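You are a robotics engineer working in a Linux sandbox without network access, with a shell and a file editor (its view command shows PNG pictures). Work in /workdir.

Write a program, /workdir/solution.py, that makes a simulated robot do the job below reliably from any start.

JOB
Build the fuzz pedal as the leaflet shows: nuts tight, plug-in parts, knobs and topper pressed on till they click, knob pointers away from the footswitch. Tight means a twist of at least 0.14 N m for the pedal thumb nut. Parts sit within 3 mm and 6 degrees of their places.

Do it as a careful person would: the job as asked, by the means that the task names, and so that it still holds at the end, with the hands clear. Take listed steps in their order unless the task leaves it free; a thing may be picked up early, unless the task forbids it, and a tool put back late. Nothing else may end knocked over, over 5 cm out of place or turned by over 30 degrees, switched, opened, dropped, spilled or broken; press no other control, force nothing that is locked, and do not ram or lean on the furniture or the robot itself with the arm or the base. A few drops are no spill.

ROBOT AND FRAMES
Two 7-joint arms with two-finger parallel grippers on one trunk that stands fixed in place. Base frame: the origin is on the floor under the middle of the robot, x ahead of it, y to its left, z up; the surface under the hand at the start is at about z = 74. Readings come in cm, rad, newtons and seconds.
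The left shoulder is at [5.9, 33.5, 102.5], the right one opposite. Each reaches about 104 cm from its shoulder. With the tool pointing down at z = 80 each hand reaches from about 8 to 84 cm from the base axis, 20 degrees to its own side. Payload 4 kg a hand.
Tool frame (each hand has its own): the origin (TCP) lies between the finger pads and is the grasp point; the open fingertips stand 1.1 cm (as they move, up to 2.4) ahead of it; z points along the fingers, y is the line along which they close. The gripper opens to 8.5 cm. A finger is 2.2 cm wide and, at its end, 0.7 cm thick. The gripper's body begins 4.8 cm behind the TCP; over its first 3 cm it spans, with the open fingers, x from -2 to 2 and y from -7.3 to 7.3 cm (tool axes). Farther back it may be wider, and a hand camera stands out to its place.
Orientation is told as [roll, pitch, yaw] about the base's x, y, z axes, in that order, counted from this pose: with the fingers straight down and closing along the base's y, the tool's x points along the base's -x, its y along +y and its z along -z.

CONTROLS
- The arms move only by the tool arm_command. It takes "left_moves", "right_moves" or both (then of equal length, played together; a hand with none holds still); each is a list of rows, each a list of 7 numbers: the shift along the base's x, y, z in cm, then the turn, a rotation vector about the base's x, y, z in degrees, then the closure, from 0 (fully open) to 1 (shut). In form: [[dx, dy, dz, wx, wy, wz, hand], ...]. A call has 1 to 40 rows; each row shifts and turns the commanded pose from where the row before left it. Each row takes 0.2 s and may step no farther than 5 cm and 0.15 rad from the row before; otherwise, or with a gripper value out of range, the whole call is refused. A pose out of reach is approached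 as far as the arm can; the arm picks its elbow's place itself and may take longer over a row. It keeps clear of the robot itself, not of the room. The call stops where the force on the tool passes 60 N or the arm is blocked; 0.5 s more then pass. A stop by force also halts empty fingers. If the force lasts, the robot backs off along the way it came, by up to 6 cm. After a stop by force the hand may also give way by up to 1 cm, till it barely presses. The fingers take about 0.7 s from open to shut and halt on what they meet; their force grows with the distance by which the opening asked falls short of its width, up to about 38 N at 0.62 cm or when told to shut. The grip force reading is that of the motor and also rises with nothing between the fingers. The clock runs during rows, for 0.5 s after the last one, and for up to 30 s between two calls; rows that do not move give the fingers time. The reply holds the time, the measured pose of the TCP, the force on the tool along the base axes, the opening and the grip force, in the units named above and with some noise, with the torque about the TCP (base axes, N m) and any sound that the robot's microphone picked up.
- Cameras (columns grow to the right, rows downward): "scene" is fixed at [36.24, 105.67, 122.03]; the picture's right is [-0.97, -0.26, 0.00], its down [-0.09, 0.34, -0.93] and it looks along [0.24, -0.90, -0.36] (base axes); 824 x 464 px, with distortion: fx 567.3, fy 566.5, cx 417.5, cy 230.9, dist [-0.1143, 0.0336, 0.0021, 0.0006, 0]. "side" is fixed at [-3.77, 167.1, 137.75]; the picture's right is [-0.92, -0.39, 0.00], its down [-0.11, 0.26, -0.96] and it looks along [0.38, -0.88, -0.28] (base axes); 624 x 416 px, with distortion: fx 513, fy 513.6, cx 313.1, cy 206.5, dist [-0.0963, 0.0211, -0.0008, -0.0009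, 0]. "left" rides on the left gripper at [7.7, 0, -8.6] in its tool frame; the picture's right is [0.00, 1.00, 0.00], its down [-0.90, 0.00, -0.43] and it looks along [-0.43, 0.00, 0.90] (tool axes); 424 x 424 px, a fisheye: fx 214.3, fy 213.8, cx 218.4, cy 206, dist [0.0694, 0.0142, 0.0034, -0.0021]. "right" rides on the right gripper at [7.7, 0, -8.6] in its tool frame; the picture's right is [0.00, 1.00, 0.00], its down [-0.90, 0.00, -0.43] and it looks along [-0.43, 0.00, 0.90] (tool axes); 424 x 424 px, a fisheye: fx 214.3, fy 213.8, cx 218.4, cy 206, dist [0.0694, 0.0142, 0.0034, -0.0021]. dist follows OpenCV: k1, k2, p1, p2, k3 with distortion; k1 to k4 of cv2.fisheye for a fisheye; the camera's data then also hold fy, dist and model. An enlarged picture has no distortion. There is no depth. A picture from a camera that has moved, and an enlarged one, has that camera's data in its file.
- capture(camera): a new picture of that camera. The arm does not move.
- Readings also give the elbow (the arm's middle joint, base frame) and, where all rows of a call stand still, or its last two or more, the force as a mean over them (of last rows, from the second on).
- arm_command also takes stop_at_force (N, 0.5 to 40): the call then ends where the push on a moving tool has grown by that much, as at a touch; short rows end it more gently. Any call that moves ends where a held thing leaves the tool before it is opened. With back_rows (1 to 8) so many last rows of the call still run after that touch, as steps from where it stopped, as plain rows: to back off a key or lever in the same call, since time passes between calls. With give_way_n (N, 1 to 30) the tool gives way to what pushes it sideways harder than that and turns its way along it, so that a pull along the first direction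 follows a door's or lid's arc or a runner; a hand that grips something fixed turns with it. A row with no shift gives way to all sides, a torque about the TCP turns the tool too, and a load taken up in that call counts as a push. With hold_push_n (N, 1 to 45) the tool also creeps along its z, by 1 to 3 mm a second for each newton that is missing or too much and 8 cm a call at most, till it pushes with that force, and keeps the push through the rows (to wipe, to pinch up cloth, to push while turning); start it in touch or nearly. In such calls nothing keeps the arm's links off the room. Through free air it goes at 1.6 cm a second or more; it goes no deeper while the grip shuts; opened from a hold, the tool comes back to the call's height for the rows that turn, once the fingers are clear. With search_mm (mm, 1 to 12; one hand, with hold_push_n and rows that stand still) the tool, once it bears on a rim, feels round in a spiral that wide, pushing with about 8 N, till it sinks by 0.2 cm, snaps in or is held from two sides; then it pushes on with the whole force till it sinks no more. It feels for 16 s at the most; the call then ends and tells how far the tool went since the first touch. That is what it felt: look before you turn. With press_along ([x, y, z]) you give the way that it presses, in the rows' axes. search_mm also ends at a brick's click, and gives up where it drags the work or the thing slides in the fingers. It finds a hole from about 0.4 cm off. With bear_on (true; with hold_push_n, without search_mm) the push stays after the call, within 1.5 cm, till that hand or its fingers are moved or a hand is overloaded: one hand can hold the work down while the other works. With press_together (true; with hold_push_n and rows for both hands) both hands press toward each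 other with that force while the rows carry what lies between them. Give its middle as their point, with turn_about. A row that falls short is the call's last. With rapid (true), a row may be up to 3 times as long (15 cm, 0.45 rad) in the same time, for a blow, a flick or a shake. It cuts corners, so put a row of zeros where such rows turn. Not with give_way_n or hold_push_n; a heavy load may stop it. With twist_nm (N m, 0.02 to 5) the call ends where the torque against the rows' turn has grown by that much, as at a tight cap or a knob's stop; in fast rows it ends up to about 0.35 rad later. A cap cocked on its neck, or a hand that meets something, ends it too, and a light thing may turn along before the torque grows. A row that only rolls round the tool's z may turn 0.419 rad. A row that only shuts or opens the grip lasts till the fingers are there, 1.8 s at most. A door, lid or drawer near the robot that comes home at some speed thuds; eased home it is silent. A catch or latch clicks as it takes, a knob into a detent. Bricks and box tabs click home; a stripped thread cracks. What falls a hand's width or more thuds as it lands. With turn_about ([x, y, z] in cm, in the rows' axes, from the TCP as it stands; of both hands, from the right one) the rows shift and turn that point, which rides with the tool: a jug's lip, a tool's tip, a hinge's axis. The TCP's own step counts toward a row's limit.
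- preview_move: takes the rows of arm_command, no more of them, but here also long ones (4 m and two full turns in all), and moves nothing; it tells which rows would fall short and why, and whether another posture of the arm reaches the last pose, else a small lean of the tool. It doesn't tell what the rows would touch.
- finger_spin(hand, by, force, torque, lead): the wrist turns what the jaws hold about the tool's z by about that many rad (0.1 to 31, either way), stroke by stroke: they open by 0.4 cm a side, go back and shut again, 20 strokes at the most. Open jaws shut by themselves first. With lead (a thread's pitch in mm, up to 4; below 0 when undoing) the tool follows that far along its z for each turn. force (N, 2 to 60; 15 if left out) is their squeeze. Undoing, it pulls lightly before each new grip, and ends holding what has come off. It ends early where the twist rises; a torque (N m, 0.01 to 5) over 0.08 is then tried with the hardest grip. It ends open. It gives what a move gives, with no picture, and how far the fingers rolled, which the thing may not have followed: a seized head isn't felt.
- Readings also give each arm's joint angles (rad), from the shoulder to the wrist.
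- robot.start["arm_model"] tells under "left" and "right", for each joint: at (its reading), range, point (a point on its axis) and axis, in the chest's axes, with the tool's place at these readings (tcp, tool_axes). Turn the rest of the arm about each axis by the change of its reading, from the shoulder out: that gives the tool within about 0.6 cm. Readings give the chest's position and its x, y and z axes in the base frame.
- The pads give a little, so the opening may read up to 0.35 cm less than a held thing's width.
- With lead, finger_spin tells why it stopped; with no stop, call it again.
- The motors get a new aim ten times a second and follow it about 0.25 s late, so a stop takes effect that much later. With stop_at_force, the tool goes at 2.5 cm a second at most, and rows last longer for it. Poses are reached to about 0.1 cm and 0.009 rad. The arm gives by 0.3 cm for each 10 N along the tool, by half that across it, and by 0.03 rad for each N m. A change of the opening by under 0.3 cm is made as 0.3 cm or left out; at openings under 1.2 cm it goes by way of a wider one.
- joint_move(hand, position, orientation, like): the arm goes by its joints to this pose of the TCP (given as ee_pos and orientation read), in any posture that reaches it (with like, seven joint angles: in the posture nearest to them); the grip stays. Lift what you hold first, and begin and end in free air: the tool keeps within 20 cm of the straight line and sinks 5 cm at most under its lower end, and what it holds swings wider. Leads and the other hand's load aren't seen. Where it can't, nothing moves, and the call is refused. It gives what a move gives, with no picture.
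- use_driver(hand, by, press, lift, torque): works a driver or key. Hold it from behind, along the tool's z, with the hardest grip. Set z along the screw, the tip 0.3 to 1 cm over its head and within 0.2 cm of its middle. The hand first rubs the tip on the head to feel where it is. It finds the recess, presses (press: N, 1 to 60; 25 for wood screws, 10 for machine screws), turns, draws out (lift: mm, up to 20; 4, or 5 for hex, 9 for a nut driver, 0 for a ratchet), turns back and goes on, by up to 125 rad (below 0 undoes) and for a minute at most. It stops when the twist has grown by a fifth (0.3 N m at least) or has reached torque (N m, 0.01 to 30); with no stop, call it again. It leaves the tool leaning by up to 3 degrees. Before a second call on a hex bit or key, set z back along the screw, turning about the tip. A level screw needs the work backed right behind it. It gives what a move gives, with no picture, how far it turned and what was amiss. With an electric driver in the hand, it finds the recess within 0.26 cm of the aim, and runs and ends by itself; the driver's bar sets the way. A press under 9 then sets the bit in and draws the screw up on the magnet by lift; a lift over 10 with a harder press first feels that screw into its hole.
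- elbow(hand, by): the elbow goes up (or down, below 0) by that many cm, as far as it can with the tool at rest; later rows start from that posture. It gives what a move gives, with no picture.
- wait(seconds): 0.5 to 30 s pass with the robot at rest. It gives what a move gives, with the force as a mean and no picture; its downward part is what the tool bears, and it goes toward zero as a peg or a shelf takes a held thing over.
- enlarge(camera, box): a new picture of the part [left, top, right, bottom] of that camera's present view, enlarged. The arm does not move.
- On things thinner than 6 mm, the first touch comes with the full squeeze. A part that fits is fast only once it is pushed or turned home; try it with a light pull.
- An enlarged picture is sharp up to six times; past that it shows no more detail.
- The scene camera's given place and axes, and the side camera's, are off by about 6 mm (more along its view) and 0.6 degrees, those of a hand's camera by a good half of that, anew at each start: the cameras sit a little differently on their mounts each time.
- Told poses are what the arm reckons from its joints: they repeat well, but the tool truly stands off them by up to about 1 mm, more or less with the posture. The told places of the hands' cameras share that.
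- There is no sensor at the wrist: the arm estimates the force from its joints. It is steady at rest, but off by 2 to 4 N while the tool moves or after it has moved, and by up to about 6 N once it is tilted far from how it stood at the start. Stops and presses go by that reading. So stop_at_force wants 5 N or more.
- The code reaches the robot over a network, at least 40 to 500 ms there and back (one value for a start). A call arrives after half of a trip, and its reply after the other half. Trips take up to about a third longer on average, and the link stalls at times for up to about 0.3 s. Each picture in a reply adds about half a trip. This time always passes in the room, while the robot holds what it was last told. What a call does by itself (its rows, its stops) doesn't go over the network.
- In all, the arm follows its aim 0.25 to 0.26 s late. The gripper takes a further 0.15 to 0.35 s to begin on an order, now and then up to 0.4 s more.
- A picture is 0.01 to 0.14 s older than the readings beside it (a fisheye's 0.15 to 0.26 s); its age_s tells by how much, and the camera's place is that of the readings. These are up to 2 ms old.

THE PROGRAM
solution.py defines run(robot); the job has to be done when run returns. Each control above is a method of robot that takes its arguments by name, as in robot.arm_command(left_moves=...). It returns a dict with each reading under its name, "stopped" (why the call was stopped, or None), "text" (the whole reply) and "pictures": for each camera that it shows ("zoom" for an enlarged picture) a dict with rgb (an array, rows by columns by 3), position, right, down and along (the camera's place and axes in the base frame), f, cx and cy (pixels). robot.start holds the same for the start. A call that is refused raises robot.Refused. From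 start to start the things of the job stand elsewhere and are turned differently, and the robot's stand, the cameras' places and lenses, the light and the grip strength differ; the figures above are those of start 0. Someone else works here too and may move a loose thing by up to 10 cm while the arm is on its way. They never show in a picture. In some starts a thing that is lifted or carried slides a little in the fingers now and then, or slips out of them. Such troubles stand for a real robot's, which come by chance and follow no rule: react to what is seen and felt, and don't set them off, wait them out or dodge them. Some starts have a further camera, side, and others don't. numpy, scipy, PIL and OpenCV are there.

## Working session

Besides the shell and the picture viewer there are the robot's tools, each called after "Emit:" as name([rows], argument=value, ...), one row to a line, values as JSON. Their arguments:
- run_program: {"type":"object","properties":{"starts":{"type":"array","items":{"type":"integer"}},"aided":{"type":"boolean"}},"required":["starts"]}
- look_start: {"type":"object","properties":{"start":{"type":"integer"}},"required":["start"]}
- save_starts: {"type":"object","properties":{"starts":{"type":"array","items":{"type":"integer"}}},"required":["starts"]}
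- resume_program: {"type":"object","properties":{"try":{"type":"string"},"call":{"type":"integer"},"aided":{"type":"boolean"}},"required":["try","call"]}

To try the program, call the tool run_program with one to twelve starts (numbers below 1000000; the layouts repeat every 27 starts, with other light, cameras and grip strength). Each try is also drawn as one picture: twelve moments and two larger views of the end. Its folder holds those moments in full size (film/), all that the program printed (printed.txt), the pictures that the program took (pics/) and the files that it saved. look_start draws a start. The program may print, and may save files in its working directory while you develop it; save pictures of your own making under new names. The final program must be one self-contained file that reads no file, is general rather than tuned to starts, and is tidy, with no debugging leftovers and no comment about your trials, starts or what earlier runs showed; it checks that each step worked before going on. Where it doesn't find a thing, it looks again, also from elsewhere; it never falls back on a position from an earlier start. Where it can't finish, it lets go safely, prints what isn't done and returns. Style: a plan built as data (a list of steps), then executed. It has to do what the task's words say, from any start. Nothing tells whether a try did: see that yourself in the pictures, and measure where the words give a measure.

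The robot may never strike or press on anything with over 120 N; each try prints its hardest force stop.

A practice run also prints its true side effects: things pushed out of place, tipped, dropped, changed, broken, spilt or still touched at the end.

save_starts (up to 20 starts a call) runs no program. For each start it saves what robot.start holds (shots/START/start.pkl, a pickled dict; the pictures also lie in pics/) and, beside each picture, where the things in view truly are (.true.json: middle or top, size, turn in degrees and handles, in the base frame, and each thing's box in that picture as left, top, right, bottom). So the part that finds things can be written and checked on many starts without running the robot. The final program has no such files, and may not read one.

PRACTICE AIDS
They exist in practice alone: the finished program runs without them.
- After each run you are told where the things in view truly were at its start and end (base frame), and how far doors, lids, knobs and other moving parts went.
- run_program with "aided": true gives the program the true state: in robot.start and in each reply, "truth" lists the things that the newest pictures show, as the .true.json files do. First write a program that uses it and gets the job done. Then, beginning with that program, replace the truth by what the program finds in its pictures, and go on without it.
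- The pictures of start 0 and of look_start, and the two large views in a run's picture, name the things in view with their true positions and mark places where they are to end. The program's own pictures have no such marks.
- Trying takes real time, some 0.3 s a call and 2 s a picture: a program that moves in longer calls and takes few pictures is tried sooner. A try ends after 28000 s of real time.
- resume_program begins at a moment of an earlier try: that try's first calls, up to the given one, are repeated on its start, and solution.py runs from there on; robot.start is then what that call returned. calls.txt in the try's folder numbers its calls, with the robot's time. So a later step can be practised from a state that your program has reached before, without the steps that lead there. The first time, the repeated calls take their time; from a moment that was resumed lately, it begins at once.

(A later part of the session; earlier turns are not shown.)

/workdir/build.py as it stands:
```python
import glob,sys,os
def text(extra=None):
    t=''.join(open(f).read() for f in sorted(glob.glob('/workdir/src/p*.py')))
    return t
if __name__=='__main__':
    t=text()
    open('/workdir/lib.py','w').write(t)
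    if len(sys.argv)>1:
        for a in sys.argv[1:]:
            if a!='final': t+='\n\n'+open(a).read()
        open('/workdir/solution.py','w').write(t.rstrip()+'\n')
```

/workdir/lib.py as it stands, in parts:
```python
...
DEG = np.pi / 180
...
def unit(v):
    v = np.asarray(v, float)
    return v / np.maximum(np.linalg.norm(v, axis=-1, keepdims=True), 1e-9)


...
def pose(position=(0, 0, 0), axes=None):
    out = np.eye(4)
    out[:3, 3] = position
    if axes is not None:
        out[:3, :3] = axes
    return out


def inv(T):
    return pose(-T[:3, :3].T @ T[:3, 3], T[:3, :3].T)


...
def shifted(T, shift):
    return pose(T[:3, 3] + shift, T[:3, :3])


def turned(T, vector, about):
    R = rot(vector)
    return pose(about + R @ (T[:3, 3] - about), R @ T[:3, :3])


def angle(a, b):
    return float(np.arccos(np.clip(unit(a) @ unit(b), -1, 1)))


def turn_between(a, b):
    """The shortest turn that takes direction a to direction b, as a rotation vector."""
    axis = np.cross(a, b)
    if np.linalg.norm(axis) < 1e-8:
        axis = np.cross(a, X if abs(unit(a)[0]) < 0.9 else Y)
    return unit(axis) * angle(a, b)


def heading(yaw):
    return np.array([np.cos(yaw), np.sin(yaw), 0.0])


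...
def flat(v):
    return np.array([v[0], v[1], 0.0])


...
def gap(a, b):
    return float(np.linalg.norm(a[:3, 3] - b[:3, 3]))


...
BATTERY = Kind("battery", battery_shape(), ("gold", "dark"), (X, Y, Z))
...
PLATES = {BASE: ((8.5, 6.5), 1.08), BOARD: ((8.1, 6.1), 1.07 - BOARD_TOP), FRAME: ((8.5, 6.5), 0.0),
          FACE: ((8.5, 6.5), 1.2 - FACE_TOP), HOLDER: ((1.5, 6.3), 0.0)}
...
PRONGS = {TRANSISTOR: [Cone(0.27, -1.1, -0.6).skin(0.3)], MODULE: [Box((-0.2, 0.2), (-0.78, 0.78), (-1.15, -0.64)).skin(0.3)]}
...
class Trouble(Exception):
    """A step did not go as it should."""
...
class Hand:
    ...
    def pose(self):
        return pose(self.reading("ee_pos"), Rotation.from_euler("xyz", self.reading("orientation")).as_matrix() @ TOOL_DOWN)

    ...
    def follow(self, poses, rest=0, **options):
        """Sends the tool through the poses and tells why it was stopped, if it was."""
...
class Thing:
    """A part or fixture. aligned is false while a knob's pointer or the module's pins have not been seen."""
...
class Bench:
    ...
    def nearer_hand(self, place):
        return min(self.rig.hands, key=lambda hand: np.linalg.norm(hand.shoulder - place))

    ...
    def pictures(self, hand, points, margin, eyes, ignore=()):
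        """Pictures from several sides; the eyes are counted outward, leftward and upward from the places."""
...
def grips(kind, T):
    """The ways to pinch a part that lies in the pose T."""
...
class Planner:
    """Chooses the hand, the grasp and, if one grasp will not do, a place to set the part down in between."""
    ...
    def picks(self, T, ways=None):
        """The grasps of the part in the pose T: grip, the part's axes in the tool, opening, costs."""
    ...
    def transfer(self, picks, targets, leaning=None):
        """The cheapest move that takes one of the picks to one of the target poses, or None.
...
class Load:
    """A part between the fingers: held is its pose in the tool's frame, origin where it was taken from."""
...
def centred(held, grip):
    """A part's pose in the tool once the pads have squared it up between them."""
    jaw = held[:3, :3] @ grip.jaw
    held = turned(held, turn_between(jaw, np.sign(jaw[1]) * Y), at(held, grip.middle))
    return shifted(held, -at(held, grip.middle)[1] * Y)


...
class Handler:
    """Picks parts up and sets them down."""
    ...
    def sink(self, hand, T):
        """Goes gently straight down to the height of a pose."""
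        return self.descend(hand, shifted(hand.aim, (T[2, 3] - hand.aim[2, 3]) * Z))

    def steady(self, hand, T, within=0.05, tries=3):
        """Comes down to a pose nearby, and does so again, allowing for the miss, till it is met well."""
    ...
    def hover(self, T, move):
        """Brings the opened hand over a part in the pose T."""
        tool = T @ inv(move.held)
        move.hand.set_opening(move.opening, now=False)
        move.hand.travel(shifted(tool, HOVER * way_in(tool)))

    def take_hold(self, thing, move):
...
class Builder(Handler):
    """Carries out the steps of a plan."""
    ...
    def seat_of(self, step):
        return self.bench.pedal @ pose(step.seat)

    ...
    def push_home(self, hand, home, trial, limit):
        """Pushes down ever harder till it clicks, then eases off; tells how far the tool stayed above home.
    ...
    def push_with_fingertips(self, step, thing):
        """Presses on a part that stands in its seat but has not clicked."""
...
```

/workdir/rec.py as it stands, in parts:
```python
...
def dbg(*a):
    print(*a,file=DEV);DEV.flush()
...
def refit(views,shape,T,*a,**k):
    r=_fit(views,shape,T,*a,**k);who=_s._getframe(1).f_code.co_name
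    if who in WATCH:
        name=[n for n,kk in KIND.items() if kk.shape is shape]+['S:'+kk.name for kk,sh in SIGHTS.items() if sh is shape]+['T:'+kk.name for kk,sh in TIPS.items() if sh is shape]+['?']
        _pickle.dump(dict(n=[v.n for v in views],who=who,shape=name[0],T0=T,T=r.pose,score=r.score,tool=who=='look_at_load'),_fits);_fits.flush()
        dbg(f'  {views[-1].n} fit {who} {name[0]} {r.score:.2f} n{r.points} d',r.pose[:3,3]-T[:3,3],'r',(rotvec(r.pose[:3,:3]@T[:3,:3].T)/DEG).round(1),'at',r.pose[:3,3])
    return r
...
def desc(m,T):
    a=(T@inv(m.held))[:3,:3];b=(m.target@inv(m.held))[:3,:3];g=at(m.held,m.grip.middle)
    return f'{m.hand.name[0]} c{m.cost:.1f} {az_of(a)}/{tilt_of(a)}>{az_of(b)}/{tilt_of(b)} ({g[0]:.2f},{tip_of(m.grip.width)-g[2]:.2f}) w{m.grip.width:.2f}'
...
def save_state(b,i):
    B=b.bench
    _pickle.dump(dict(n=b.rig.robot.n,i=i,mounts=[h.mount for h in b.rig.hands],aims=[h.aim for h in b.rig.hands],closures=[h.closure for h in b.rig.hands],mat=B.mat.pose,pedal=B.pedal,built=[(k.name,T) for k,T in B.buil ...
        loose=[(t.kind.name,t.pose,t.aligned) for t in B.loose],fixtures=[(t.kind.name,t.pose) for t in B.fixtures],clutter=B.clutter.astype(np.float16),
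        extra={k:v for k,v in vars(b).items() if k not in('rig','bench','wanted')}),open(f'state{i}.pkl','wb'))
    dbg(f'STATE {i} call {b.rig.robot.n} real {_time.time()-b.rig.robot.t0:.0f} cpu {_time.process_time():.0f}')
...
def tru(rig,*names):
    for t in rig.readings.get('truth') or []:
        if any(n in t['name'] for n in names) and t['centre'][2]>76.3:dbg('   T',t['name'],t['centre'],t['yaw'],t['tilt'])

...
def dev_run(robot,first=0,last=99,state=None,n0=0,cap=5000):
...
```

```bash
cd /workdir && awk '/== step 7/,/== step 11/' runs/025_start21/dev.txt | cut -c1-210 | grep -v "cross_to\|travel" | head -120
```

```text
== step 7 press the module
PICK module [56.367  9.286 75.684] t90 r c5.1 146/-55>0/35 (0.30,-0.30) w2.20 -> [73.031 -2.511 78.737] t0
  269 fit confirm module 0.74 n120 d [ 0.122 -0.017 -0.   ] r [-0. -0.  0.] at [56.489  9.269 75.683]
  270 t574 steady<take_hold r [54.89 10.39 79.66] F [ 0.1 -0.8 -1.8] w 3.16  
  271 t576 steady<take_hold r [54.76 10.36 79.72] F [ 1.   0.4 -1.5] w 3.16  
  272 t578 descend<take_hold r [54.8  10.33 77.5 ] F [-0.8 -0.2  0.9] w 3.16  
  273 t580 set_opening<take_hold r [54.8  10.34 77.54] F [-0.7  0.1  0.8] w 2.2 T[56.6,9.1,75.7]^90 
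  274 t581 pick_up<_rpick r [54.81 10.38 80.09] F [ 0.9 -1.8 -1.9] w 2.2 T[56.6,9.2,78.2]^90 
  278 fit sight_pedal S:circuit board 0.88 n758 d [0.033 0.033 0.072] r [ 0.  -0.   0.1] at [72.465 -2.476 76.199]
  279 fit look_at_load module 0.85 n44 d [ 0.025  0.002 -0.094] r [ 0.   0.5 -0. ] at [0.407 0.002 2.607]
  279 fit look_at_load module 0.60 n42 d [-0.022 -0.001 -0.014] r [ 0.  0. -0.] at [ 0.361 -0.001  2.687]
  280 t595 line_up<plug_in r [71.43 -2.59 86.05] F [-1.9  0.4 -1.5] w 2.2 T[73.2,-2.6,83.8]^1 
  281 t597 descend<line_up r [71.47 -2.53 82.43] F [ 0.7  1.  -3.2] w 2.2 T[73.3,-2.6,80.2]^1 
  282 t599 steady<line_up r [71.47 -2.58 81.65] F [ 0.4  1.2 -1.3] w 2.2 T[73.3,-2.6,79.4]^1 
  283 t601 steady<line_up r [71.26 -2.49 81.68] F [-0.5  1.1 -1.6] w 2.2 T[73.1,-2.5,79.5]^1 
  284 t602 descend<sink r [71.35 -2.46 81.32] F [-1.2 -0.3 -0.4] w 2.2 T[73.1,-2.5,79.1]^0 stopped in row 2 (right hand): FORCE
  285 t604 push_home<plug_in r [71.36 -2.45 81.25] F [-2.  -0.7  9.3] w 2.2 T[73.2,-2.5,79.1]^0 
  286 t606 push_home<plug_in r [71.35 -2.44 81.23] F [-3.3 -1.4 11.7] w 2.2 T[73.2,-2.5,79.0]^0 
  287 t607 push_home<plug_in r [71.35 -2.42 81.2 ] F [-5.  -0.6 15.2] w 2.2 T[73.2,-2.4,79.0]^0 
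  288 t609 push_home<plug_in r [71.38 -2.41 81.22] F [-0.7  0.4  5.8] w 2.2 T[73.2,-2.4,79.0]^0 
  289 t613 wiggle<plug_in r [71.37 -2.39 81.21] F [-3.5 -0.4  6.3] w 2.2 T[73.2,-2.4,79.0]^0 
  290 t615 push_home<plug_in r [71.36 -2.39 81.2 ] F [-2.9 -1.1  8.6] w 2.2 T[73.2,-2.4,79.0]^1 
  291 t616 push_home<plug_in r [71.37 -2.39 81.2 ] F [-3.8 -1.4 11.2] w 2.2 T[73.2,-2.4,79.0]^0 
  292 t618 push_home<plug_in r [71.32 -2.38 81.04] F [-2.5 -0.8 14.9] w 2.2 T[73.2,-2.4,78.9]^0 
  293 t620 push_home<plug_in r [71.35 -2.37 81.01] F [-4.4 -2.  19.8] w 2.2 T[73.2,-2.4,78.9]^1 
  294 t622 push_home<plug_in r [71.54 -2.39 80.85] F [-3.6 -0.9 22.4] w 2.2 T[73.3,-2.4,78.8]^7 
  295 t623 push_home<plug_in r [71.6  -2.39 80.47] F [-1.4 -2.3 26.2] w 2.2 T[73.3,-2.4,78.6]^8 heard: snap
  296 t625 push_home<plug_in r [71.64 -2.39 80.52] F [0.6 1.1 6.6] w 2.2 T[73.3,-2.4,78.7]^9 
  297 t627 set_opening<let_go r [71.61 -2.38 80.52] F [ 0.4  0.7 -3. ] w 3.0  
  298 t628 let_go<plug_in r [71.3  -2.47 82.09] F [-0.1  0.4 -1.4] w 2.96  
   T pedal base [72.5, -2.5, 78.3] -90.0 0
   T clipping module [73.2, -2.4, 78.7] 90.0 8
STATE 8 call 298 real 986 cpu 95
== step 8 press the transistor
PICK transistor [53.643 -3.329 75.604] t90 l c6.6 -146/-55>-90/35 (0.60,0.00) w0.95 -> [73.06   1.724 78.76 ] t0
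  301 fit confirm transistor 0.66 n137 d [-0.03  -0.022 -0.   ] r [-0.   0.  -0.7] at [53.613 -3.351 75.603]
  302 t643 steady<take_hold l [52.28 -4.16 79.81] F [0.  1.7 1.1] w 1.93  
  303 t645 steady<take_hold l [52.11 -4.26 79.69] F [-0.5  2.4  2. ] w 1.93  
  304 t647 descend<take_hold l [52.22 -4.28 77.53] F [-2.1  1.4 -0.9] w 1.93  
  305 t648 set_opening<take_hold l [52.22 -4.28 77.55] F [-2.1  1.4 -0.6] w 0.92 T[53.9,-3.2,75.6]^90 
  306 t649 pick_up<_rpick l [52.22 -4.24 80.06] F [-2.7  1.5 -1.6] w 0.92 T[53.9,-3.1,78.0]^90 
  309 fit sight_pedal S:circuit board 0.83 n856 d [0.05  0.037 0.015] r [-0.   0.   0.2] at [72.513 -2.44  76.214]
  310 fit look_at_load transistor 0.71 n71 d [0.001 0.006 0.019] r [-0.1  2.6 -0. ] at [0.645 0.006 2.505]
  310 fit look_at_load transistor 0.43 n70 d [-0.007 -0.004 -0.006] r [-0.  0. -0.] at [ 0.638 -0.004  2.48 ]
  311 t660 line_up<plug_in l [73.12  3.82 85.93] F [ 0.8  2.6 -0.4] w 0.92 T[73.1,1.9,83.8]^3 
  312 t662 descend<line_up l [73.14  3.86 82.37] F [ 0.7  0.9 -0.4] w 0.92 T[73.1,2.0,80.3]^3 
  313 t664 steady<line_up l [73.09  3.81 81.55] F [-0.3  1.9  0.2] w 0.92 T[73.1,1.9,79.5]^3 
  314 t666 steady<line_up l [73.12  3.73 81.49] F [0.9 1.1 0.3] w 0.92 T[73.1,1.8,79.4]^3 
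  315 t668 steady<line_up l [73.14  3.63 81.47] F [-1.2  0.5 -1.1] w 0.92 T[73.1,1.7,79.4]^3 
  316 t669 descend<sink l [73.17  3.61 81.06] F [-1.3  1.4  0.3] w 0.92 T[73.2,1.7,79.0]^2 stopped in row 2 (left hand): FORCE
  317 t671 push_home<plug_in l [73.17  3.6  80.86] F [-2.6  2.7  7.8] w 0.92 T[73.2,1.7,78.8]^2 
  318 t673 push_home<plug_in l [73.18  3.63 80.6 ] F [-3.4  3.9 11.7] w 0.92 T[73.2,1.7,78.5]^1 heard: snap
  319 t674 push_home<plug_in l [73.19  3.61 80.61] F [-2.1  2.8  6.4] w 0.92 T[73.2,1.7,78.5]^1 
  320 t677 set_opening<let_go l [73.17  3.62 80.62] F [-1.6  2.2 -0.4] w 1.72  
  321 t678 let_go<plug_in l [73.1   3.6  82.59] F [-0.3  1.3 -0.9] w 1.72  
   T pedal base [72.5, -2.5, 78.3] -90.0 0
   T germanium transistor [73.2, 1.7, 78.6] 75.0 1
STATE 9 call 321 real 1102 cpu 97
== step 9 press the transistor
PICK transistor [53.099  6.417 75.604] t90 r c0.0 -4/0>-75/0 (0.00,0.30) w0.95 -> [ 59.5   -28.     75.754] t90
  324 fit confirm transistor 0.65 n141 d [0.054 0.036 0.   ] r [-0.  -0.  -1.1] at [53.153  6.453 75.604]
  325 t695 steady<take_hold r [53.16  6.46 79.93] F [ 0.   2.3 -0.6] w 1.96  
  326 t697 descend<take_hold r [53.19  6.42 77.71] F [0.2 1.  0.4] w 1.96  
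  327 t698 set_opening<take_hold r [53.19  6.43 77.71] F [0.2 1.  0.5] w 0.92 T[52.9,6.4,75.6]^90 
  328 t700 pick_up<_rpick r [53.2   6.41 80.27] F [0.7 0.7 1. ] w 0.92 T[52.9,6.4,78.1]^90 
  330 fit look_at_load transistor 0.76 n68 d [-0.045  0.     0.06 ] r [-0.   0.4 -0. ] at [-0.099  0.     2.166]
  330 fit look_at_load transistor 0.69 n68 d [-0.002  0.001  0.005] r [-0.  0.  0.] at [-0.056  0.001  2.111]
  331 t706 set_down<fetch r [ 59.46 -28.    79.39] F [0.1 0.7 0.2] w 0.92 T[59.4,-27.7,77.3]^90 
  332 t707 descend<set_down r [ 59.45 -28.16  77.7 ] F [ 0.6  2.8 -0.5] w 0.92 T[59.3,-27.9,75.6]^90 
  333 t709 set_opening<let_go r [ 59.45 -28.15  77.71] F [ 0.5  2.9 -0.6] w 1.72  
  334 t710 let_go<set_down r [ 59.5  -28.11  80.22] F [ 0.6  0.  -0.5] w 1.72  
  336 rec [ 59.5 -28. ] transistor 0.65 t91; 2.1s
PICK transistor [ 59.41  -28.064  75.604] t90 r c6.4 -75/-55>60/35 (0.60,0.00) w0.95 -> [73.129 -6.637 78.773] t0
  342 fit confirm transistor 0.77 n138 d [-0.015  0.038  0.   ] r [-0.  -0.   0.4] at [ 59.395 -28.026  75.604]
  343 t732 steady<take_hold r [ 59.76 -29.7   79.6 ] F [ 2.3  3.1 -0.7] w 2.0  
  344 t734 steady<take_hold r [ 59.84 -29.64  79.71] F [1.9 1.  1. ] w 2.0  
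  345 t736 descend<take_hold r [ 59.83 -29.65  77.46] F [ 1.7  2.4 -1.6] w 2.0  
  346 t737 set_opening<take_hold r [ 59.83 -29.67  77.51] F [ 1.8  2.4 -1.1] w 0.92 T[59.3,-27.8,75.6]^90 
  347 t739 pick_up<_rpick r [ 59.81 -29.64  80.  ] F [ 1.4  2.4 -0.8] w 0.92 T[59.3,-27.8,78.0]^90 
  351 fit sight_pedal S:circuit board 0.85 n857 d [ 0.093 -0.036 -0.004] r [ 0.  -0.  -0.2] at [72.606 -2.475 76.209]
  352 fit look_at_load transistor 0.78 n70 d [ 0.014 -0.006  0.001] r [0.1 0.7 0. ] at [ 0.588 -0.006  2.49 ]
  352 fit look_at_load transistor 0.65 n103 d [0.009 0.    0.005] r [0. 0. 0.] at [0.583 0.    2.495]
  353 t753 line_up<plug_in r [72.32 -8.48 85.75] F [ 0.3  1.2 -0.5] w 0.92 T[73.3,-6.8,83.8]^2 
  354 t756 descend<line_up r [72.34 -8.42 82.06] F [ 1.9  1.4 -1.2] w 0.92 T[73.3,-6.8,80.1]^2 
  355 t758 steady<line_up r [72.35 -8.4  81.3 ] F [ 1.2  0.3 -1.4] w 0.92 T[73.3,-6.8,79.4]^2 
  356 t760 steady<line_up r [72.25 -8.42 81.39] F [0.8 0.9 1. ] w 0.92 T[73.2,-6.7,79.5]^2 
  357 t761 steady<line_up r [72.31 -8.32 81.35] F [-0.2  2.2 -0.5] w 0.92 T[73.2,-6.6,79.4]^1 
  358 t763 descend<sink r [72.26 -8.33 80.92] F [-1.4  1.1  2.9] w 0.92 T[73.2,-6.7,79.0]^3 stopped in row 2 (right hand): FORCE
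  359 t764 push_home<plug_in r [72.28 -8.31 80.84] F [-3.8 -0.5  9.5] w 0.92 T[73.2,-6.7,78.9]^2 
  360 t766 push_home<plug_in r [72.26 -8.32 80.68] F [-1.4  0.7 11.1] w 0.92 T[73.2,-6.7,78.8]^2 
  361 t768 push_home<plug_in r [72.24 -8.31 80.42] F [-2.4  1.  14.3] w 0.92 T[73.2,-6.6,78.5]^2 heard: snap
  362 t770 push_home<plug_in r [72.26 -8.28 80.45] F [-1.4  0.4  5.8] w 0.92 T[73.2,-6.6,78.6]^2 
  363 t772 set_opening<let_go r [72.24 -8.28 80.46] F [ 0.3  2.2 -1.2] w 1.72  
  364 t773 let_go<plug_in r [72.26 -8.35 82.5 ] F [-0.1  1.8 -1. ] w 1.72  
   T pedal base [72.5, -2.5, 78.3] -90.0 0
   T germanium transistor [73.2, 1.7, 78.6] 75.0 1
   T germanium transistor [73.2, -6.6, 78.6] -134.0 2
STATE 10 call 364 real 1289 cpu 108
== step 10 lay the battery
PICK battery [ 75.624 -34.901  75.909] t0 r c2.2 -33/5>0/5 (0.00,0.00) w4.80 -> [70.005 -2.476 78.418] t0
  366 fit confirm battery 0.68 n221 d [-0.019  0.007 -0.   ] r [0.  0.  0.3] at [ 75.605 -34.894  75.908]
  367 t781 steady<take_hold r [ 75.5  -34.78  80.32] F [ 1.   1.5 -0.3] w 5.84  
  368 t783 descend<take_hold r [ 75.45 -34.78  78.1 ] F [1.7 0.9 1. ] w 5.84  
  369 t785 set_opening<take_hold r [ 75.45 -34.78  78.11] F [1.7 1.  1. ] w 4.8 T[75.6,-34.9,75.9]^0 
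  370 t786 pick_up<_rpick r [ 75.49 -34.77  80.58] F [ 0.8  1.3 -1. ] w 4.8 T[75.7,-34.9,78.4]^0 
  373 fit sight_pedal S:circuit board 0.80 n608 d [-0.017  0.058  0.028] r [-0. -0.  0.] at [72.589 -2.418 76.236]
  374 fit look_at_load battery 0.71 n190 d [-0.069  0.008  0.061] r [ 0.1 -2.4  0.1] at [-0.078  0.008  2.27 ]
  374 fit look_at_load battery 0.61 n184 d [-0.04   0.002 -0.009] r [-0.  0.  0.] at [-0.049  0.002  2.201]
  375 t793 line_up<lay r [69.8  -2.43 85.99] F [ 1.6 -0.7 -0.7] w 4.8 T[70.1,-2.5,83.8]^2 
  376 t796 descend<line_up r [69.79 -2.4  82.47] F [ 1.7  2.7 -0.1] w 4.8 T[70.1,-2.4,80.3]^2 
  377 t798 steady<line_up r [69.8  -2.37 81.7 ] F [ 1.  -0.4 -0.7] w 4.8 T[70.1,-2.4,79.5]^2 
  378 t799 descend<sink r [69.88 -2.36 81.12] F [-1.5  0.9  4. ] w 4.8 T[70.2,-2.4,79.0]^3 
  379 t803 wiggle<work_in r [69.89 -2.38 81.11] F [-0.6  1.6  5.7] w 4.8 T[70.2,-2.4,79.0]^3 
  380 t804 descend<sink r [69.89 -2.39 81.11] F [-0.3  1.3  0. ] w 4.8 T[70.2,-2.4,79.0]^3 stopped in row 1 (right hand): FORCE
  381 t808 wiggle<work_in r [69.79 -2.4  81.11] F [-0.8 -1.   5.5] w 4.8 T[70.1,-2.4,79.0]^3 
  382 t809 descend<sink r [69.84 -2.36 81.1 ] F [-1.  -0.8 10.1] w 4.8 T[70.1,-2.4,79.0]^3 
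  383 t810 descend<sink r [69.84 -2.35 81.1 ] F [-1.5 -0.3 11. ] w 4.8 T[70.2,-2.4,79.0]^3 
  384 t814 wiggle<work_in r [69.88 -2.35 81.12] F [-0.2  1.3  5.8] w 4.8 T[70.2,-2.4,79.0]^3 
  385 t815 descend<sink r [69.85 -2.39 81.14] F [0.4 3.4 2. ] w 4.8 T[70.1,-2.4,79.0]^3 stopped in row 2 (right hand): FORCE
  386 t819 wiggle<work_in r [69.89 -2.4  81.13] F [-0.6  0.6  6.7] w 4.8 T[70.2,-2.4,79.0]^3 
```

```bash
cd /workdir && cat > e6.py <<'E'
ATTEMPTS=3
def truth_at(b,step,label):
    seat=b.seat_of(step);T=[t for t in b.rig.readings.get('truth') or [] if np.linalg.norm(np.array(t['centre'])-seat[:3,3])<1.0 and max(t['size'])<6]
    dbg('XT',label,step.kind.name,[(t['centre'],t['tilt'],t['yaw']) for t in T],'seat',seat[:3,3].round(2))
    return T[0]['tilt'] if T else 0
def inspect(b,step,label):
    global TAG
    seat=b.seat_of(step);hand=b.bench.nearer_hand(seat[:3,3]);TAG='inspect'
    views=b.bench.pictures(hand,seat[:3,3],step.kind.shape.radius+1,[(-3,7,17),(-3,-7,17),(5,0,17)],[step.kind])
    TAG=None
    r=refit(views,step.kind.shape,seat,(.12,.25,.4),(.4,.4,.4,.3,.3,.1))
    dbg('XI',label,views[0].n,'%.2f'%r.score,(r.pose[:3,3]-seat[:3,3]).round(2),'lean',(r.pose[:2,2]/DEG).round(1),'%.1f'%(angle(r.pose[:3,2],Z)/DEG))
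    truth_at(b,step,label);return r.pose
def grab(b,step,T,along=None):
    th=Thing(step.kind,T);P=Planner(b.bench,th,[t for t in b.bench.things if gap(t.pose,T)>.9 or t.kind in PLATES])
    ways=[g for g in grips(step.kind,T) if abs(g.jaw[2])<.5]
    if along is not None:
        good=[g for g in ways if abs(T[:3,:3]@g.jaw@unit(along))>.85]
        m=P.transfer(P.picks(T,good),[T]) if good else None
    if along is None or m is None:m=P.transfer(P.picks(T,ways),[T])
    if m is None:raise Trouble('no grab')
    dbg('XG',desc(m,T),'jaw',(T[:3,:3]@m.grip.jaw).round(2),'along',along)
    b.hover(T,m);b.take_hold(th,m);return m
_line_up=Builder.line_up
DONE=set()
def foot_of(b,step):return b.seat_of(step)[:3,3]-.8*Z
def line_up(self,step,move):
    tool=_line_up(self,step,move);self.lean=None
    if step.kind in PRONGS and id(step) not in DONE:
        DONE.add(id(step));k=int(abs(self.bench.pedal[1,3]*7))+len(DONE)
        self.lean=7*DEG*heading(k*np.pi/2);dbg('XP lean',self.lean/DEG)
        tool=turned(tool,self.lean,foot_of(self,step));self.steady(move.hand,shifted(tool,(step.lead_in+.4)*Z))
    self.step=step
    return tool
Builder.line_up=line_up
_let=Handler.let_go
def let_go(self,hand):
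    if _s._getframe(1).f_code.co_name=='plug_in' and self.clicked:
        truth_at(self,self.step,'clicked')
        if self.lean is not None and self.step.seat[1]>1:
            hand.follow([turned(hand.aim,-self.lean*s,foot_of(self,self.step)) for s in(.25,.5,.75,1)],3);truth_at(self,self.step,'turned back in hand')
    _let(self,hand)
Handler.let_go=let_go
def AFTER(b,i,step):
  if step.kind in PRONGS:
    with suppress(Trouble):
        seat=b.seat_of(step);T=inspect(b,step,'after press')
        if truth_at(b,step,'')>=4:
            lean=flat(T[:3,2]);m=grab(b,step,seat,lean);truth_at(b,step,'squeezed');b.let_go(m.hand);T=inspect(b,step,'after squeeze')
        if truth_at(b,step,'')>=4:
            lean=flat(T[:3,2]);m=grab(b,step,T,lean);v=turn_between(T[:3,2],Z)
            m.hand.follow([turned(m.hand.aim,v*s,foot_of(b,step)) for s in(.3,.6,.9,1.2,1.5)],3);truth_at(b,step,'overturned')
            b.let_go(m.hand);T=inspect(b,step,'after overturn')
        if truth_at(b,step,'')>=4:
            m=grab(b,step,T);b.rig.sounds=''
            for k in range(8):m.hand.follow([shifted(m.hand.aim,.2*Z)],2)
            truth_at(b,step,'pulled');dbg('XS',b.rig.sounds);tru(b.rig,'base','board')
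            m.hand.load=Load(step.kind,m.grip,centred(inv(m.hand.pose)@shifted(T,1.5*Z),m.grip),T)
            b.rig.sounds='';tool=shifted(m.hand.aim,-1.6*Z);b.sink(m.hand,tool);b.push_home(m.hand,tool[2,3],24,33);b.let_go(m.hand);inspect(b,step,'pushed again')
        else:
            m=grab(b,step,seat);v=8*DEG*unit(flat(m.hand.aim[:3,0]))
            m.hand.follow([turned(m.hand.aim,v*s,foot_of(b,step)) for s in(.25,.5,.75,1)],3);truth_at(b,step,'bent')
            b.let_go(m.hand);inspect(b,step,'after bending')
  if step.kind is BATTERY:
    with suppress(Trouble):
        T=inspect(b,step,'battery');th=Thing(BATTERY,T);b.bench.built.pop();b.bench.loose.append(th);b.rig.sounds=''
        with suppress(Trouble):b.push_with_fingertips(step,th)
        dbg('XS',b.rig.sounds);inspect(b,step,'battery pushed')
def run(robot):dev_run(robot,last=11,cap=3000)
E
python3 build.py rec.py e6.py && python3 -c "import solution" ; rm -f dev.txt views.pkl fits.pkl
```

```text
(no output)
```

Emit:
run_program(starts=[21,24,25,26], aided=true)

```text
start 21: the program crashed; ended at 440 s after 188 calls; force stops 0; side effects: none; picture: runs/026_start21/film.png
truly, at the start (base frame, cm): pedal base middle [72.5, -2.5, 78.3], turned -90.0 degrees; board spacer middle [55.2, 33.3, 75.7], turned 93.0 degrees; board spacer middle [52.6, 38.8, 74.6], turned 132.0 degrees; board spacer middle [58.1, 28.1, 75.7], turned -52.0 degrees; board spacer middle [53.6, 3.0, 75.7], turned 154.0 degrees; fuzz circuit board middle [74.0, 14.5, 78.3], turned -90.0 degrees; block battery middle [75.6, -34.9, 75.9], turned -123.0 degrees; pedal wall frame middle [73.5, -20.0, 77.1], turned -90.0 degrees; pedal face plate middle [74.0, 30.5, 77.3], turned -90.0 degrees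; germanium transistor middle [53.8, -3.2, 75.6], turned -57.0 degrees; germanium transistor middle [52.9, 6.4, 75.6], turned 85.0 degrees; clipping module middle [56.6, 9.2, 75.7], turned -124.0 degrees; pedal thumb nut middle [53.8, -9.1, 75.7], turned -89.0 degrees; pedal thumb nut middle [60.7, 4.3, 75.7], turned 43.0 degrees; pedal thumb nut middle [60.8, 23.3, 75.7], turned 11.0 degrees; pedal thumb nut middle [54.4, -20.9, 75.7], turned 130.0 degrees
truly, at the end (base frame, cm): pedal base middle [72.5, -2.5, 78.3], turned -90.0 degrees; board spacer middle [55.2, 33.3, 75.7], turned 93.0 degrees; board spacer middle [52.6, 38.8, 74.6], turned 132.0 degrees; board spacer middle [58.1, 28.1, 75.7], turned -52.0 degrees; board spacer middle [79.5, 2.5, 76.8], turned -83.0 degrees; fuzz circuit board middle [74.0, 14.5, 78.3], turned -90.0 degrees; block battery middle [75.6, -34.9, 75.9], turned -123.0 degrees; pedal wall frame middle [73.5, -20.0, 77.1], turned -90.0 degrees; pedal face plate middle [74.0, 30.5, 77.3], turned -90.0 degrees; germanium transistor middle [53.8, -3.2, 75.6], turned -57.0 degrees; germanium transistor middle [52.9, 6.4, 75.6], turned 85.0 degrees; clipping module middle [56.6, 9.2, 75.7], turned -124.0 degrees; pedal thumb nut middle [53.8, -9.1, 75.7], turned -89.0 degrees; pedal thumb nut middle [60.7, 4.3, 75.7], turned 43.0 degrees; pedal thumb nut middle [60.8, 23.3, 75.7], turned 11.0 degrees; pedal thumb nut middle [54.4, -20.9, 75.7], turned 130.0 degrees
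Traceback (most recent call last):
  File "solution.py", line 2493, in run
    def run(robot):dev_run(robot,last=11,cap=3000)
                   ~~~~~~~^^^^^^^^^^^^^^^^^^^^^^^^
  File "solution.py", line 2403, in dev_run
    save_state(b,i+1)
    ~~~~~~~~~~^^^^^^^
  File "solution.py", line 2371, in save_state
    _pickle.dump(dict(n=b.rig.robot.n,i=i,mounts=[h.mount for h in b.rig.hands],aims=[h.aim for h in b.rig.hands],closures=[h.closure for h in b.rig.hands],mat=B.mat.pose,pedal=B.pedal,built=[(k.name,T) for k,T in B.built],
    ~~~~~~~~~~~~^^^^^^^^^^^^^^^^^^^^^^^^^^^^^^^^^^^^^^^^^^^^^^^^^^^^^^^^^^^^^^^^^^^^^^^^^^^^^^^^^^^^^^^^^^^^^^^^^^^^^^^^^^^^^^^^^^^^^^^^^^^^^^^^^^^^^^^^^^^^^^^^^^^^^^^^^^^^^^^^^^^^^^^^^^^^^^^^^^^^^^^^^^^^^^^^^^^^^^^^^^^^^^^
_pickle.PicklingError: Can't pickle <class '<run_path>.Step'>: import of module '<run_path>' failed

start 24: the program crashed; ended at 375 s after 166 calls; force stops 0; side effects: none; picture: runs/026_start24/film.png
truly, at the start (base frame, cm): pedal base middle [72.5, -2.5, 78.3], turned -90.0 degrees; board spacer middle [65.1, 41.7, 74.6], turned -28.0 degrees; board spacer middle [59.8, 32.2, 75.7], turned 83.0 degrees; board spacer middle [51.4, 25.9, 74.6], turned -95.0 degrees; board spacer middle [57.2, 14.7, 75.7], turned -152.0 degrees; fuzz circuit board middle [74.0, 14.5, 78.3], turned -90.0 degrees; block battery middle [53.1, -28.5, 75.9], turned 134.0 degrees; pedal wall frame middle [73.5, -20.0, 77.1], turned -90.0 degrees; pedal face plate middle [74.0, 30.5, 77.3], turned -90.0 degrees; germanium transistor middle [60.3, 9.6, 75.6], turned 27.0 degrees; germanium transistor middle [54.2, -19.0, 75.6], turned 82.0 degrees; clipping module middle [60.7, -22.2, 75.7], turned -8.0 degrees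; pedal thumb nut middle [50.9, 6.4, 75.0], turned 95.0 degrees; pedal thumb nut middle [51.9, -3.5, 75.0], turned -94.0 degrees; pedal thumb nut middle [63.0, 20.2, 75.7], turned 134.0 degrees; pedal thumb nut middle [59.2, -6.4, 75.7], turned 139.0 degrees
truly, at the end (base frame, cm): pedal base middle [72.5, -2.5, 78.3], turned -90.0 degrees; board spacer middle [65.1, 41.7, 74.6], turned -28.0 degrees; board spacer middle [59.8, 32.2, 75.7], turned 83.0 degrees; board spacer middle [51.4, 25.9, 74.6], turned -95.0 degrees; board spacer middle [79.5, 2.4, 76.8], turned 176.0 degrees; fuzz circuit board middle [74.0, 14.5, 78.3], turned -90.0 degrees; block battery middle [53.1, -28.5, 75.9], turned 134.0 degrees; pedal wall frame middle [73.5, -20.0, 77.1], turned -90.0 degrees; pedal face plate middle [74.0, 30.5, 77.3], turned -90.0 degrees; germanium transistor middle [60.2, 9.7, 75.6], turned 116.0 degrees; germanium transistor middle [54.2, -19.0, 75.6], turned 171.0 degrees; clipping module middle [60.7, -22.2, 75.7], turned -8.0 degrees; pedal thumb nut middle [50.9, 6.4, 75.0], turned 95.0 degrees; pedal thumb nut middle [51.9, -3.5, 75.0], turned -94.0 degrees; pedal thumb nut middle [63.0, 20.2, 75.7], turned 134.0 degrees; pedal thumb nut middle [59.2, -6.4, 75.7], turned 139.0 degrees
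Traceback (most recent call last):
  File "solution.py", line 2493, in run
    def run(robot):dev_run(robot,last=11,cap=3000)
                   ~~~~~~~^^^^^^^^^^^^^^^^^^^^^^^^
  File "solution.py", line 2403, in dev_run
    save_state(b,i+1)
    ~~~~~~~~~~^^^^^^^
  File "solution.py", line 2371, in save_state
    _pickle.dump(dict(n=b.rig.robot.n,i=i,mounts=[h.mount for h in b.rig.hands],aims=[h.aim for h in b.rig.hands],closures=[h.closure for h in b.rig.hands],mat=B.mat.pose,pedal=B.pedal,built=[(k.name,T) for k,T in B.built],
    ~~~~~~~~~~~~^^^^^^^^^^^^^^^^^^^^^^^^^^^^^^^^^^^^^^^^^^^^^^^^^^^^^^^^^^^^^^^^^^^^^^^^^^^^^^^^^^^^^^^^^^^^^^^^^^^^^^^^^^^^^^^^^^^^^^^^^^^^^^^^^^^^^^^^^^^^^^^^^^^^^^^^^^^^^^^^^^^^^^^^^^^^^^^^^^^^^^^^^^^^^^^^^^^^^^^^^^^^^^^
_pickle.PicklingError: Can't pickle <class '<run_path>.Step'>: import of module '<run_path>' failed

start 25: the program crashed; ended at 418 s after 170 calls; force stops 0; side effects: none; picture: runs/026_start25/film.png
truly, at the start (base frame, cm): pedal base middle [72.5, -12.5, 78.3], turned -90.0 degrees; board spacer middle [55.5, 27.0, 75.7], turned -144.0 degrees; board spacer middle [61.7, 27.7, 75.7], turned -20.0 degrees; board spacer middle [56.5, 16.7, 75.7], turned -33.0 degrees; board spacer middle [61.9, -7.3, 75.7], turned -16.0 degrees; fuzz circuit board middle [74.0, 4.5, 78.3], turned -90.0 degrees; block battery middle [55.8, -36.8, 75.9], turned -168.0 degrees; pedal wall frame middle [73.5, -30.0, 77.1], turned -90.0 degrees; pedal face plate middle [74.0, 20.5, 77.3], turned -90.0 degrees; germanium transistor middle [61.9, -1.0, 75.6], turned -144.0 degrees; germanium transistor middle [58.8, -8.6, 75.6], turned -44.0 degrees; clipping module middle [70.2, -39.6, 75.7], turned -20.0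 degrees; pedal thumb nut middle [59.1, -13.2, 75.7], turned -14.0 degrees; pedal thumb nut middle [53.5, -22.0, 75.7], turned 61.0 degrees; pedal thumb nut middle [53.3, 11.4, 75.7], turned 156.0 degrees; pedal thumb nut middle [52.1, -27.7, 74.8], turned -69.0 degrees
truly, at the end (base frame, cm): pedal base middle [72.5, -12.5, 78.3], turned -90.0 degrees; board spacer middle [55.5, 27.0, 75.7], turned -144.0 degrees; board spacer middle [61.7, 27.7, 75.7], turned -20.0 degrees; board spacer middle [56.5, 16.7, 75.7], turned -33.0 degrees; board spacer middle [79.5, -7.5, 76.8], turned 7.0 degrees; fuzz circuit board middle [74.0, 4.5, 78.3], turned -90.0 degrees; block battery middle [55.8, -36.8, 75.9], turned -168.0 degrees; pedal wall frame middle [73.5, -30.0, 77.1], turned -90.0 degrees; pedal face plate middle [74.0, 20.5, 77.3], turned -90.0 degrees; germanium transistor middle [61.8, -1.0, 75.6], turned 137.0 degrees; germanium transistor middle [58.9, -8.6, 75.6], turned 7.0 degrees; pedal thumb nut middle [59.1, -13.2, 75.7], turned -14.0 degrees; pedal thumb nut middle [53.5, -22.0, 75.7], turned 61.0 degrees; pedal thumb nut middle [53.3, 11.4, 75.7], turned 156.0 degrees; pedal thumb nut middle [52.1, -27.7, 74.8], turned -69.0 degrees; pedal knob middle [75.5, -43.0, 76.0], turned -50.0 degrees
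Traceback (most recent call last):
  File "solution.py", line 2493, in run
    def run(robot):dev_run(robot,last=11,cap=3000)
                   ~~~~~~~^^^^^^^^^^^^^^^^^^^^^^^^
  File "solution.py", line 2403, in dev_run
    save_state(b,i+1)
    ~~~~~~~~~~^^^^^^^
  File "solution.py", line 2371, in save_state
    _pickle.dump(dict(n=b.rig.robot.n,i=i,mounts=[h.mount for h in b.rig.hands],aims=[h.aim for h in b.rig.hands],closures=[h.closure for h in b.rig.hands],mat=B.mat.pose,pedal=B.pedal,built=[(k.name,T) for k,T in B.built],
    ~~~~~~~~~~~~^^^^^^^^^^^^^^^^^^^^^^^^^^^^^^^^^^^^^^^^^^^^^^^^^^^^^^^^^^^^^^^^^^^^^^^^^^^^^^^^^^^^^^^^^^^^^^^^^^^^^^^^^^^^^^^^^^^^^^^^^^^^^^^^^^^^^^^^^^^^^^^^^^^^^^^^^^^^^^^^^^^^^^^^^^^^^^^^^^^^^^^^^^^^^^^^^^^^^^^^^^^^^^^
_pickle.PicklingError: Can't pickle <class '<run_path>.Step'>: import of module '<run_path>' failed

start 26: the program crashed; ended at 359 s after 172 calls; force stops 0; side effects: none; picture: runs/026_start26/film.png
truly, at the start (base frame, cm): pedal base middle [72.5, -2.5, 78.3], turned -90.0 degrees; board spacer middle [56.2, 40.9, 74.6], turned 27.0 degrees; board spacer middle [54.4, 36.1, 75.7], turned -148.0 degrees; board spacer middle [61.6, 27.2, 75.7], turned -125.0 degrees; board spacer middle [55.8, 14.7, 75.7], turned 55.0 degrees; fuzz circuit board middle [74.0, 14.5, 78.3], turned -90.0 degrees; block battery middle [57.4, -26.2, 75.9], turned 91.0 degrees; pedal wall frame middle [73.5, -20.0, 77.1], turned -90.0 degrees; pedal face plate middle [74.0, 30.5, 77.3], turned -90.0 degrees; germanium transistor middle [59.9, -18.5, 75.6], turned -34.0 degrees; germanium transistor middle [51.7, -13.0, 74.5], turned -172.0 degrees; clipping module middle [51.4, 6.2, 74.6], turned 154.0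 degrees; pedal thumb nut middle [61.0, 8.7, 75.7], turned -71.0 degrees; pedal thumb nut middle [60.8, -11.0, 75.7], turned 8.0 degrees; pedal thumb nut middle [60.0, -3.6, 75.7], turned -117.0 degrees; pedal thumb nut middle [53.9, -2.1, 75.7], turned -156.0 degrees
truly, at the end (base frame, cm): pedal base middle [72.5, -2.5, 78.3], turned -90.0 degrees; board spacer middle [56.2, 40.9, 74.6], turned 27.0 degrees; board spacer middle [54.4, 36.1, 75.7], turned -148.0 degrees; board spacer middle [61.6, 27.2, 75.7], turned -125.0 degrees; board spacer middle [79.5, 2.5, 76.8], turned -16.0 degrees; fuzz circuit board middle [74.0, 14.5, 78.3], turned -90.0 degrees; block battery middle [57.4, -26.2, 75.9], turned 91.0 degrees; pedal wall frame middle [73.5, -20.0, 77.1], turned -90.0 degrees; pedal face plate middle [74.0, 30.5, 77.3], turned -90.0 degrees; germanium transistor middle [59.9, -18.5, 75.6], turned -34.0 degrees; germanium transistor middle [51.7, -13.0, 74.5], turned -172.0 degrees; clipping module middle [51.4, 6.2, 74.6], turned 154.0 degrees; pedal thumb nut middle [61.0, 8.7, 75.7], turned -71.0 degrees; pedal thumb nut middle [60.8, -11.0, 75.7], turned 8.0 degrees; pedal thumb nut middle [60.0, -3.6, 75.7], turned -117.0 degrees; pedal thumb nut middle [53.9, -2.1, 75.7], turned -156.0 degrees
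Traceback (most recent call last):
  File "solution.py", line 2493, in run
    def run(robot):dev_run(robot,last=11,cap=3000)
                   ~~~~~~~^^^^^^^^^^^^^^^^^^^^^^^^
  File "solution.py", line 2403, in dev_run
    save_state(b,i+1)
    ~~~~~~~~~~^^^^^^^
  File "solution.py", line 2371, in save_state
    _pickle.dump(dict(n=b.rig.robot.n,i=i,mounts=[h.mount for h in b.rig.hands],aims=[h.aim for h in b.rig.hands],closures=[h.closure for h in b.rig.hands],mat=B.mat.pose,pedal=B.pedal,built=[(k.name,T) for k,T in B.built],
    ~~~~~~~~~~~~^^^^^^^^^^^^^^^^^^^^^^^^^^^^^^^^^^^^^^^^^^^^^^^^^^^^^^^^^^^^^^^^^^^^^^^^^^^^^^^^^^^^^^^^^^^^^^^^^^^^^^^^^^^^^^^^^^^^^^^^^^^^^^^^^^^^^^^^^^^^^^^^^^^^^^^^^^^^^^^^^^^^^^^^^^^^^^^^^^^^^^^^^^^^^^^^^^^^^^^^^^^^^^^
_pickle.PicklingError: Can't pickle <class '<run_path>.Step'>: import of module '<run_path>' failed
```

```bash
cd /workdir && sed -i "s/if k not in('rig','bench','wanted')/if k in('pedal_home','last_seen')/" rec.py && python3 build.py rec.py e6.py
```

```text
(no output)
```

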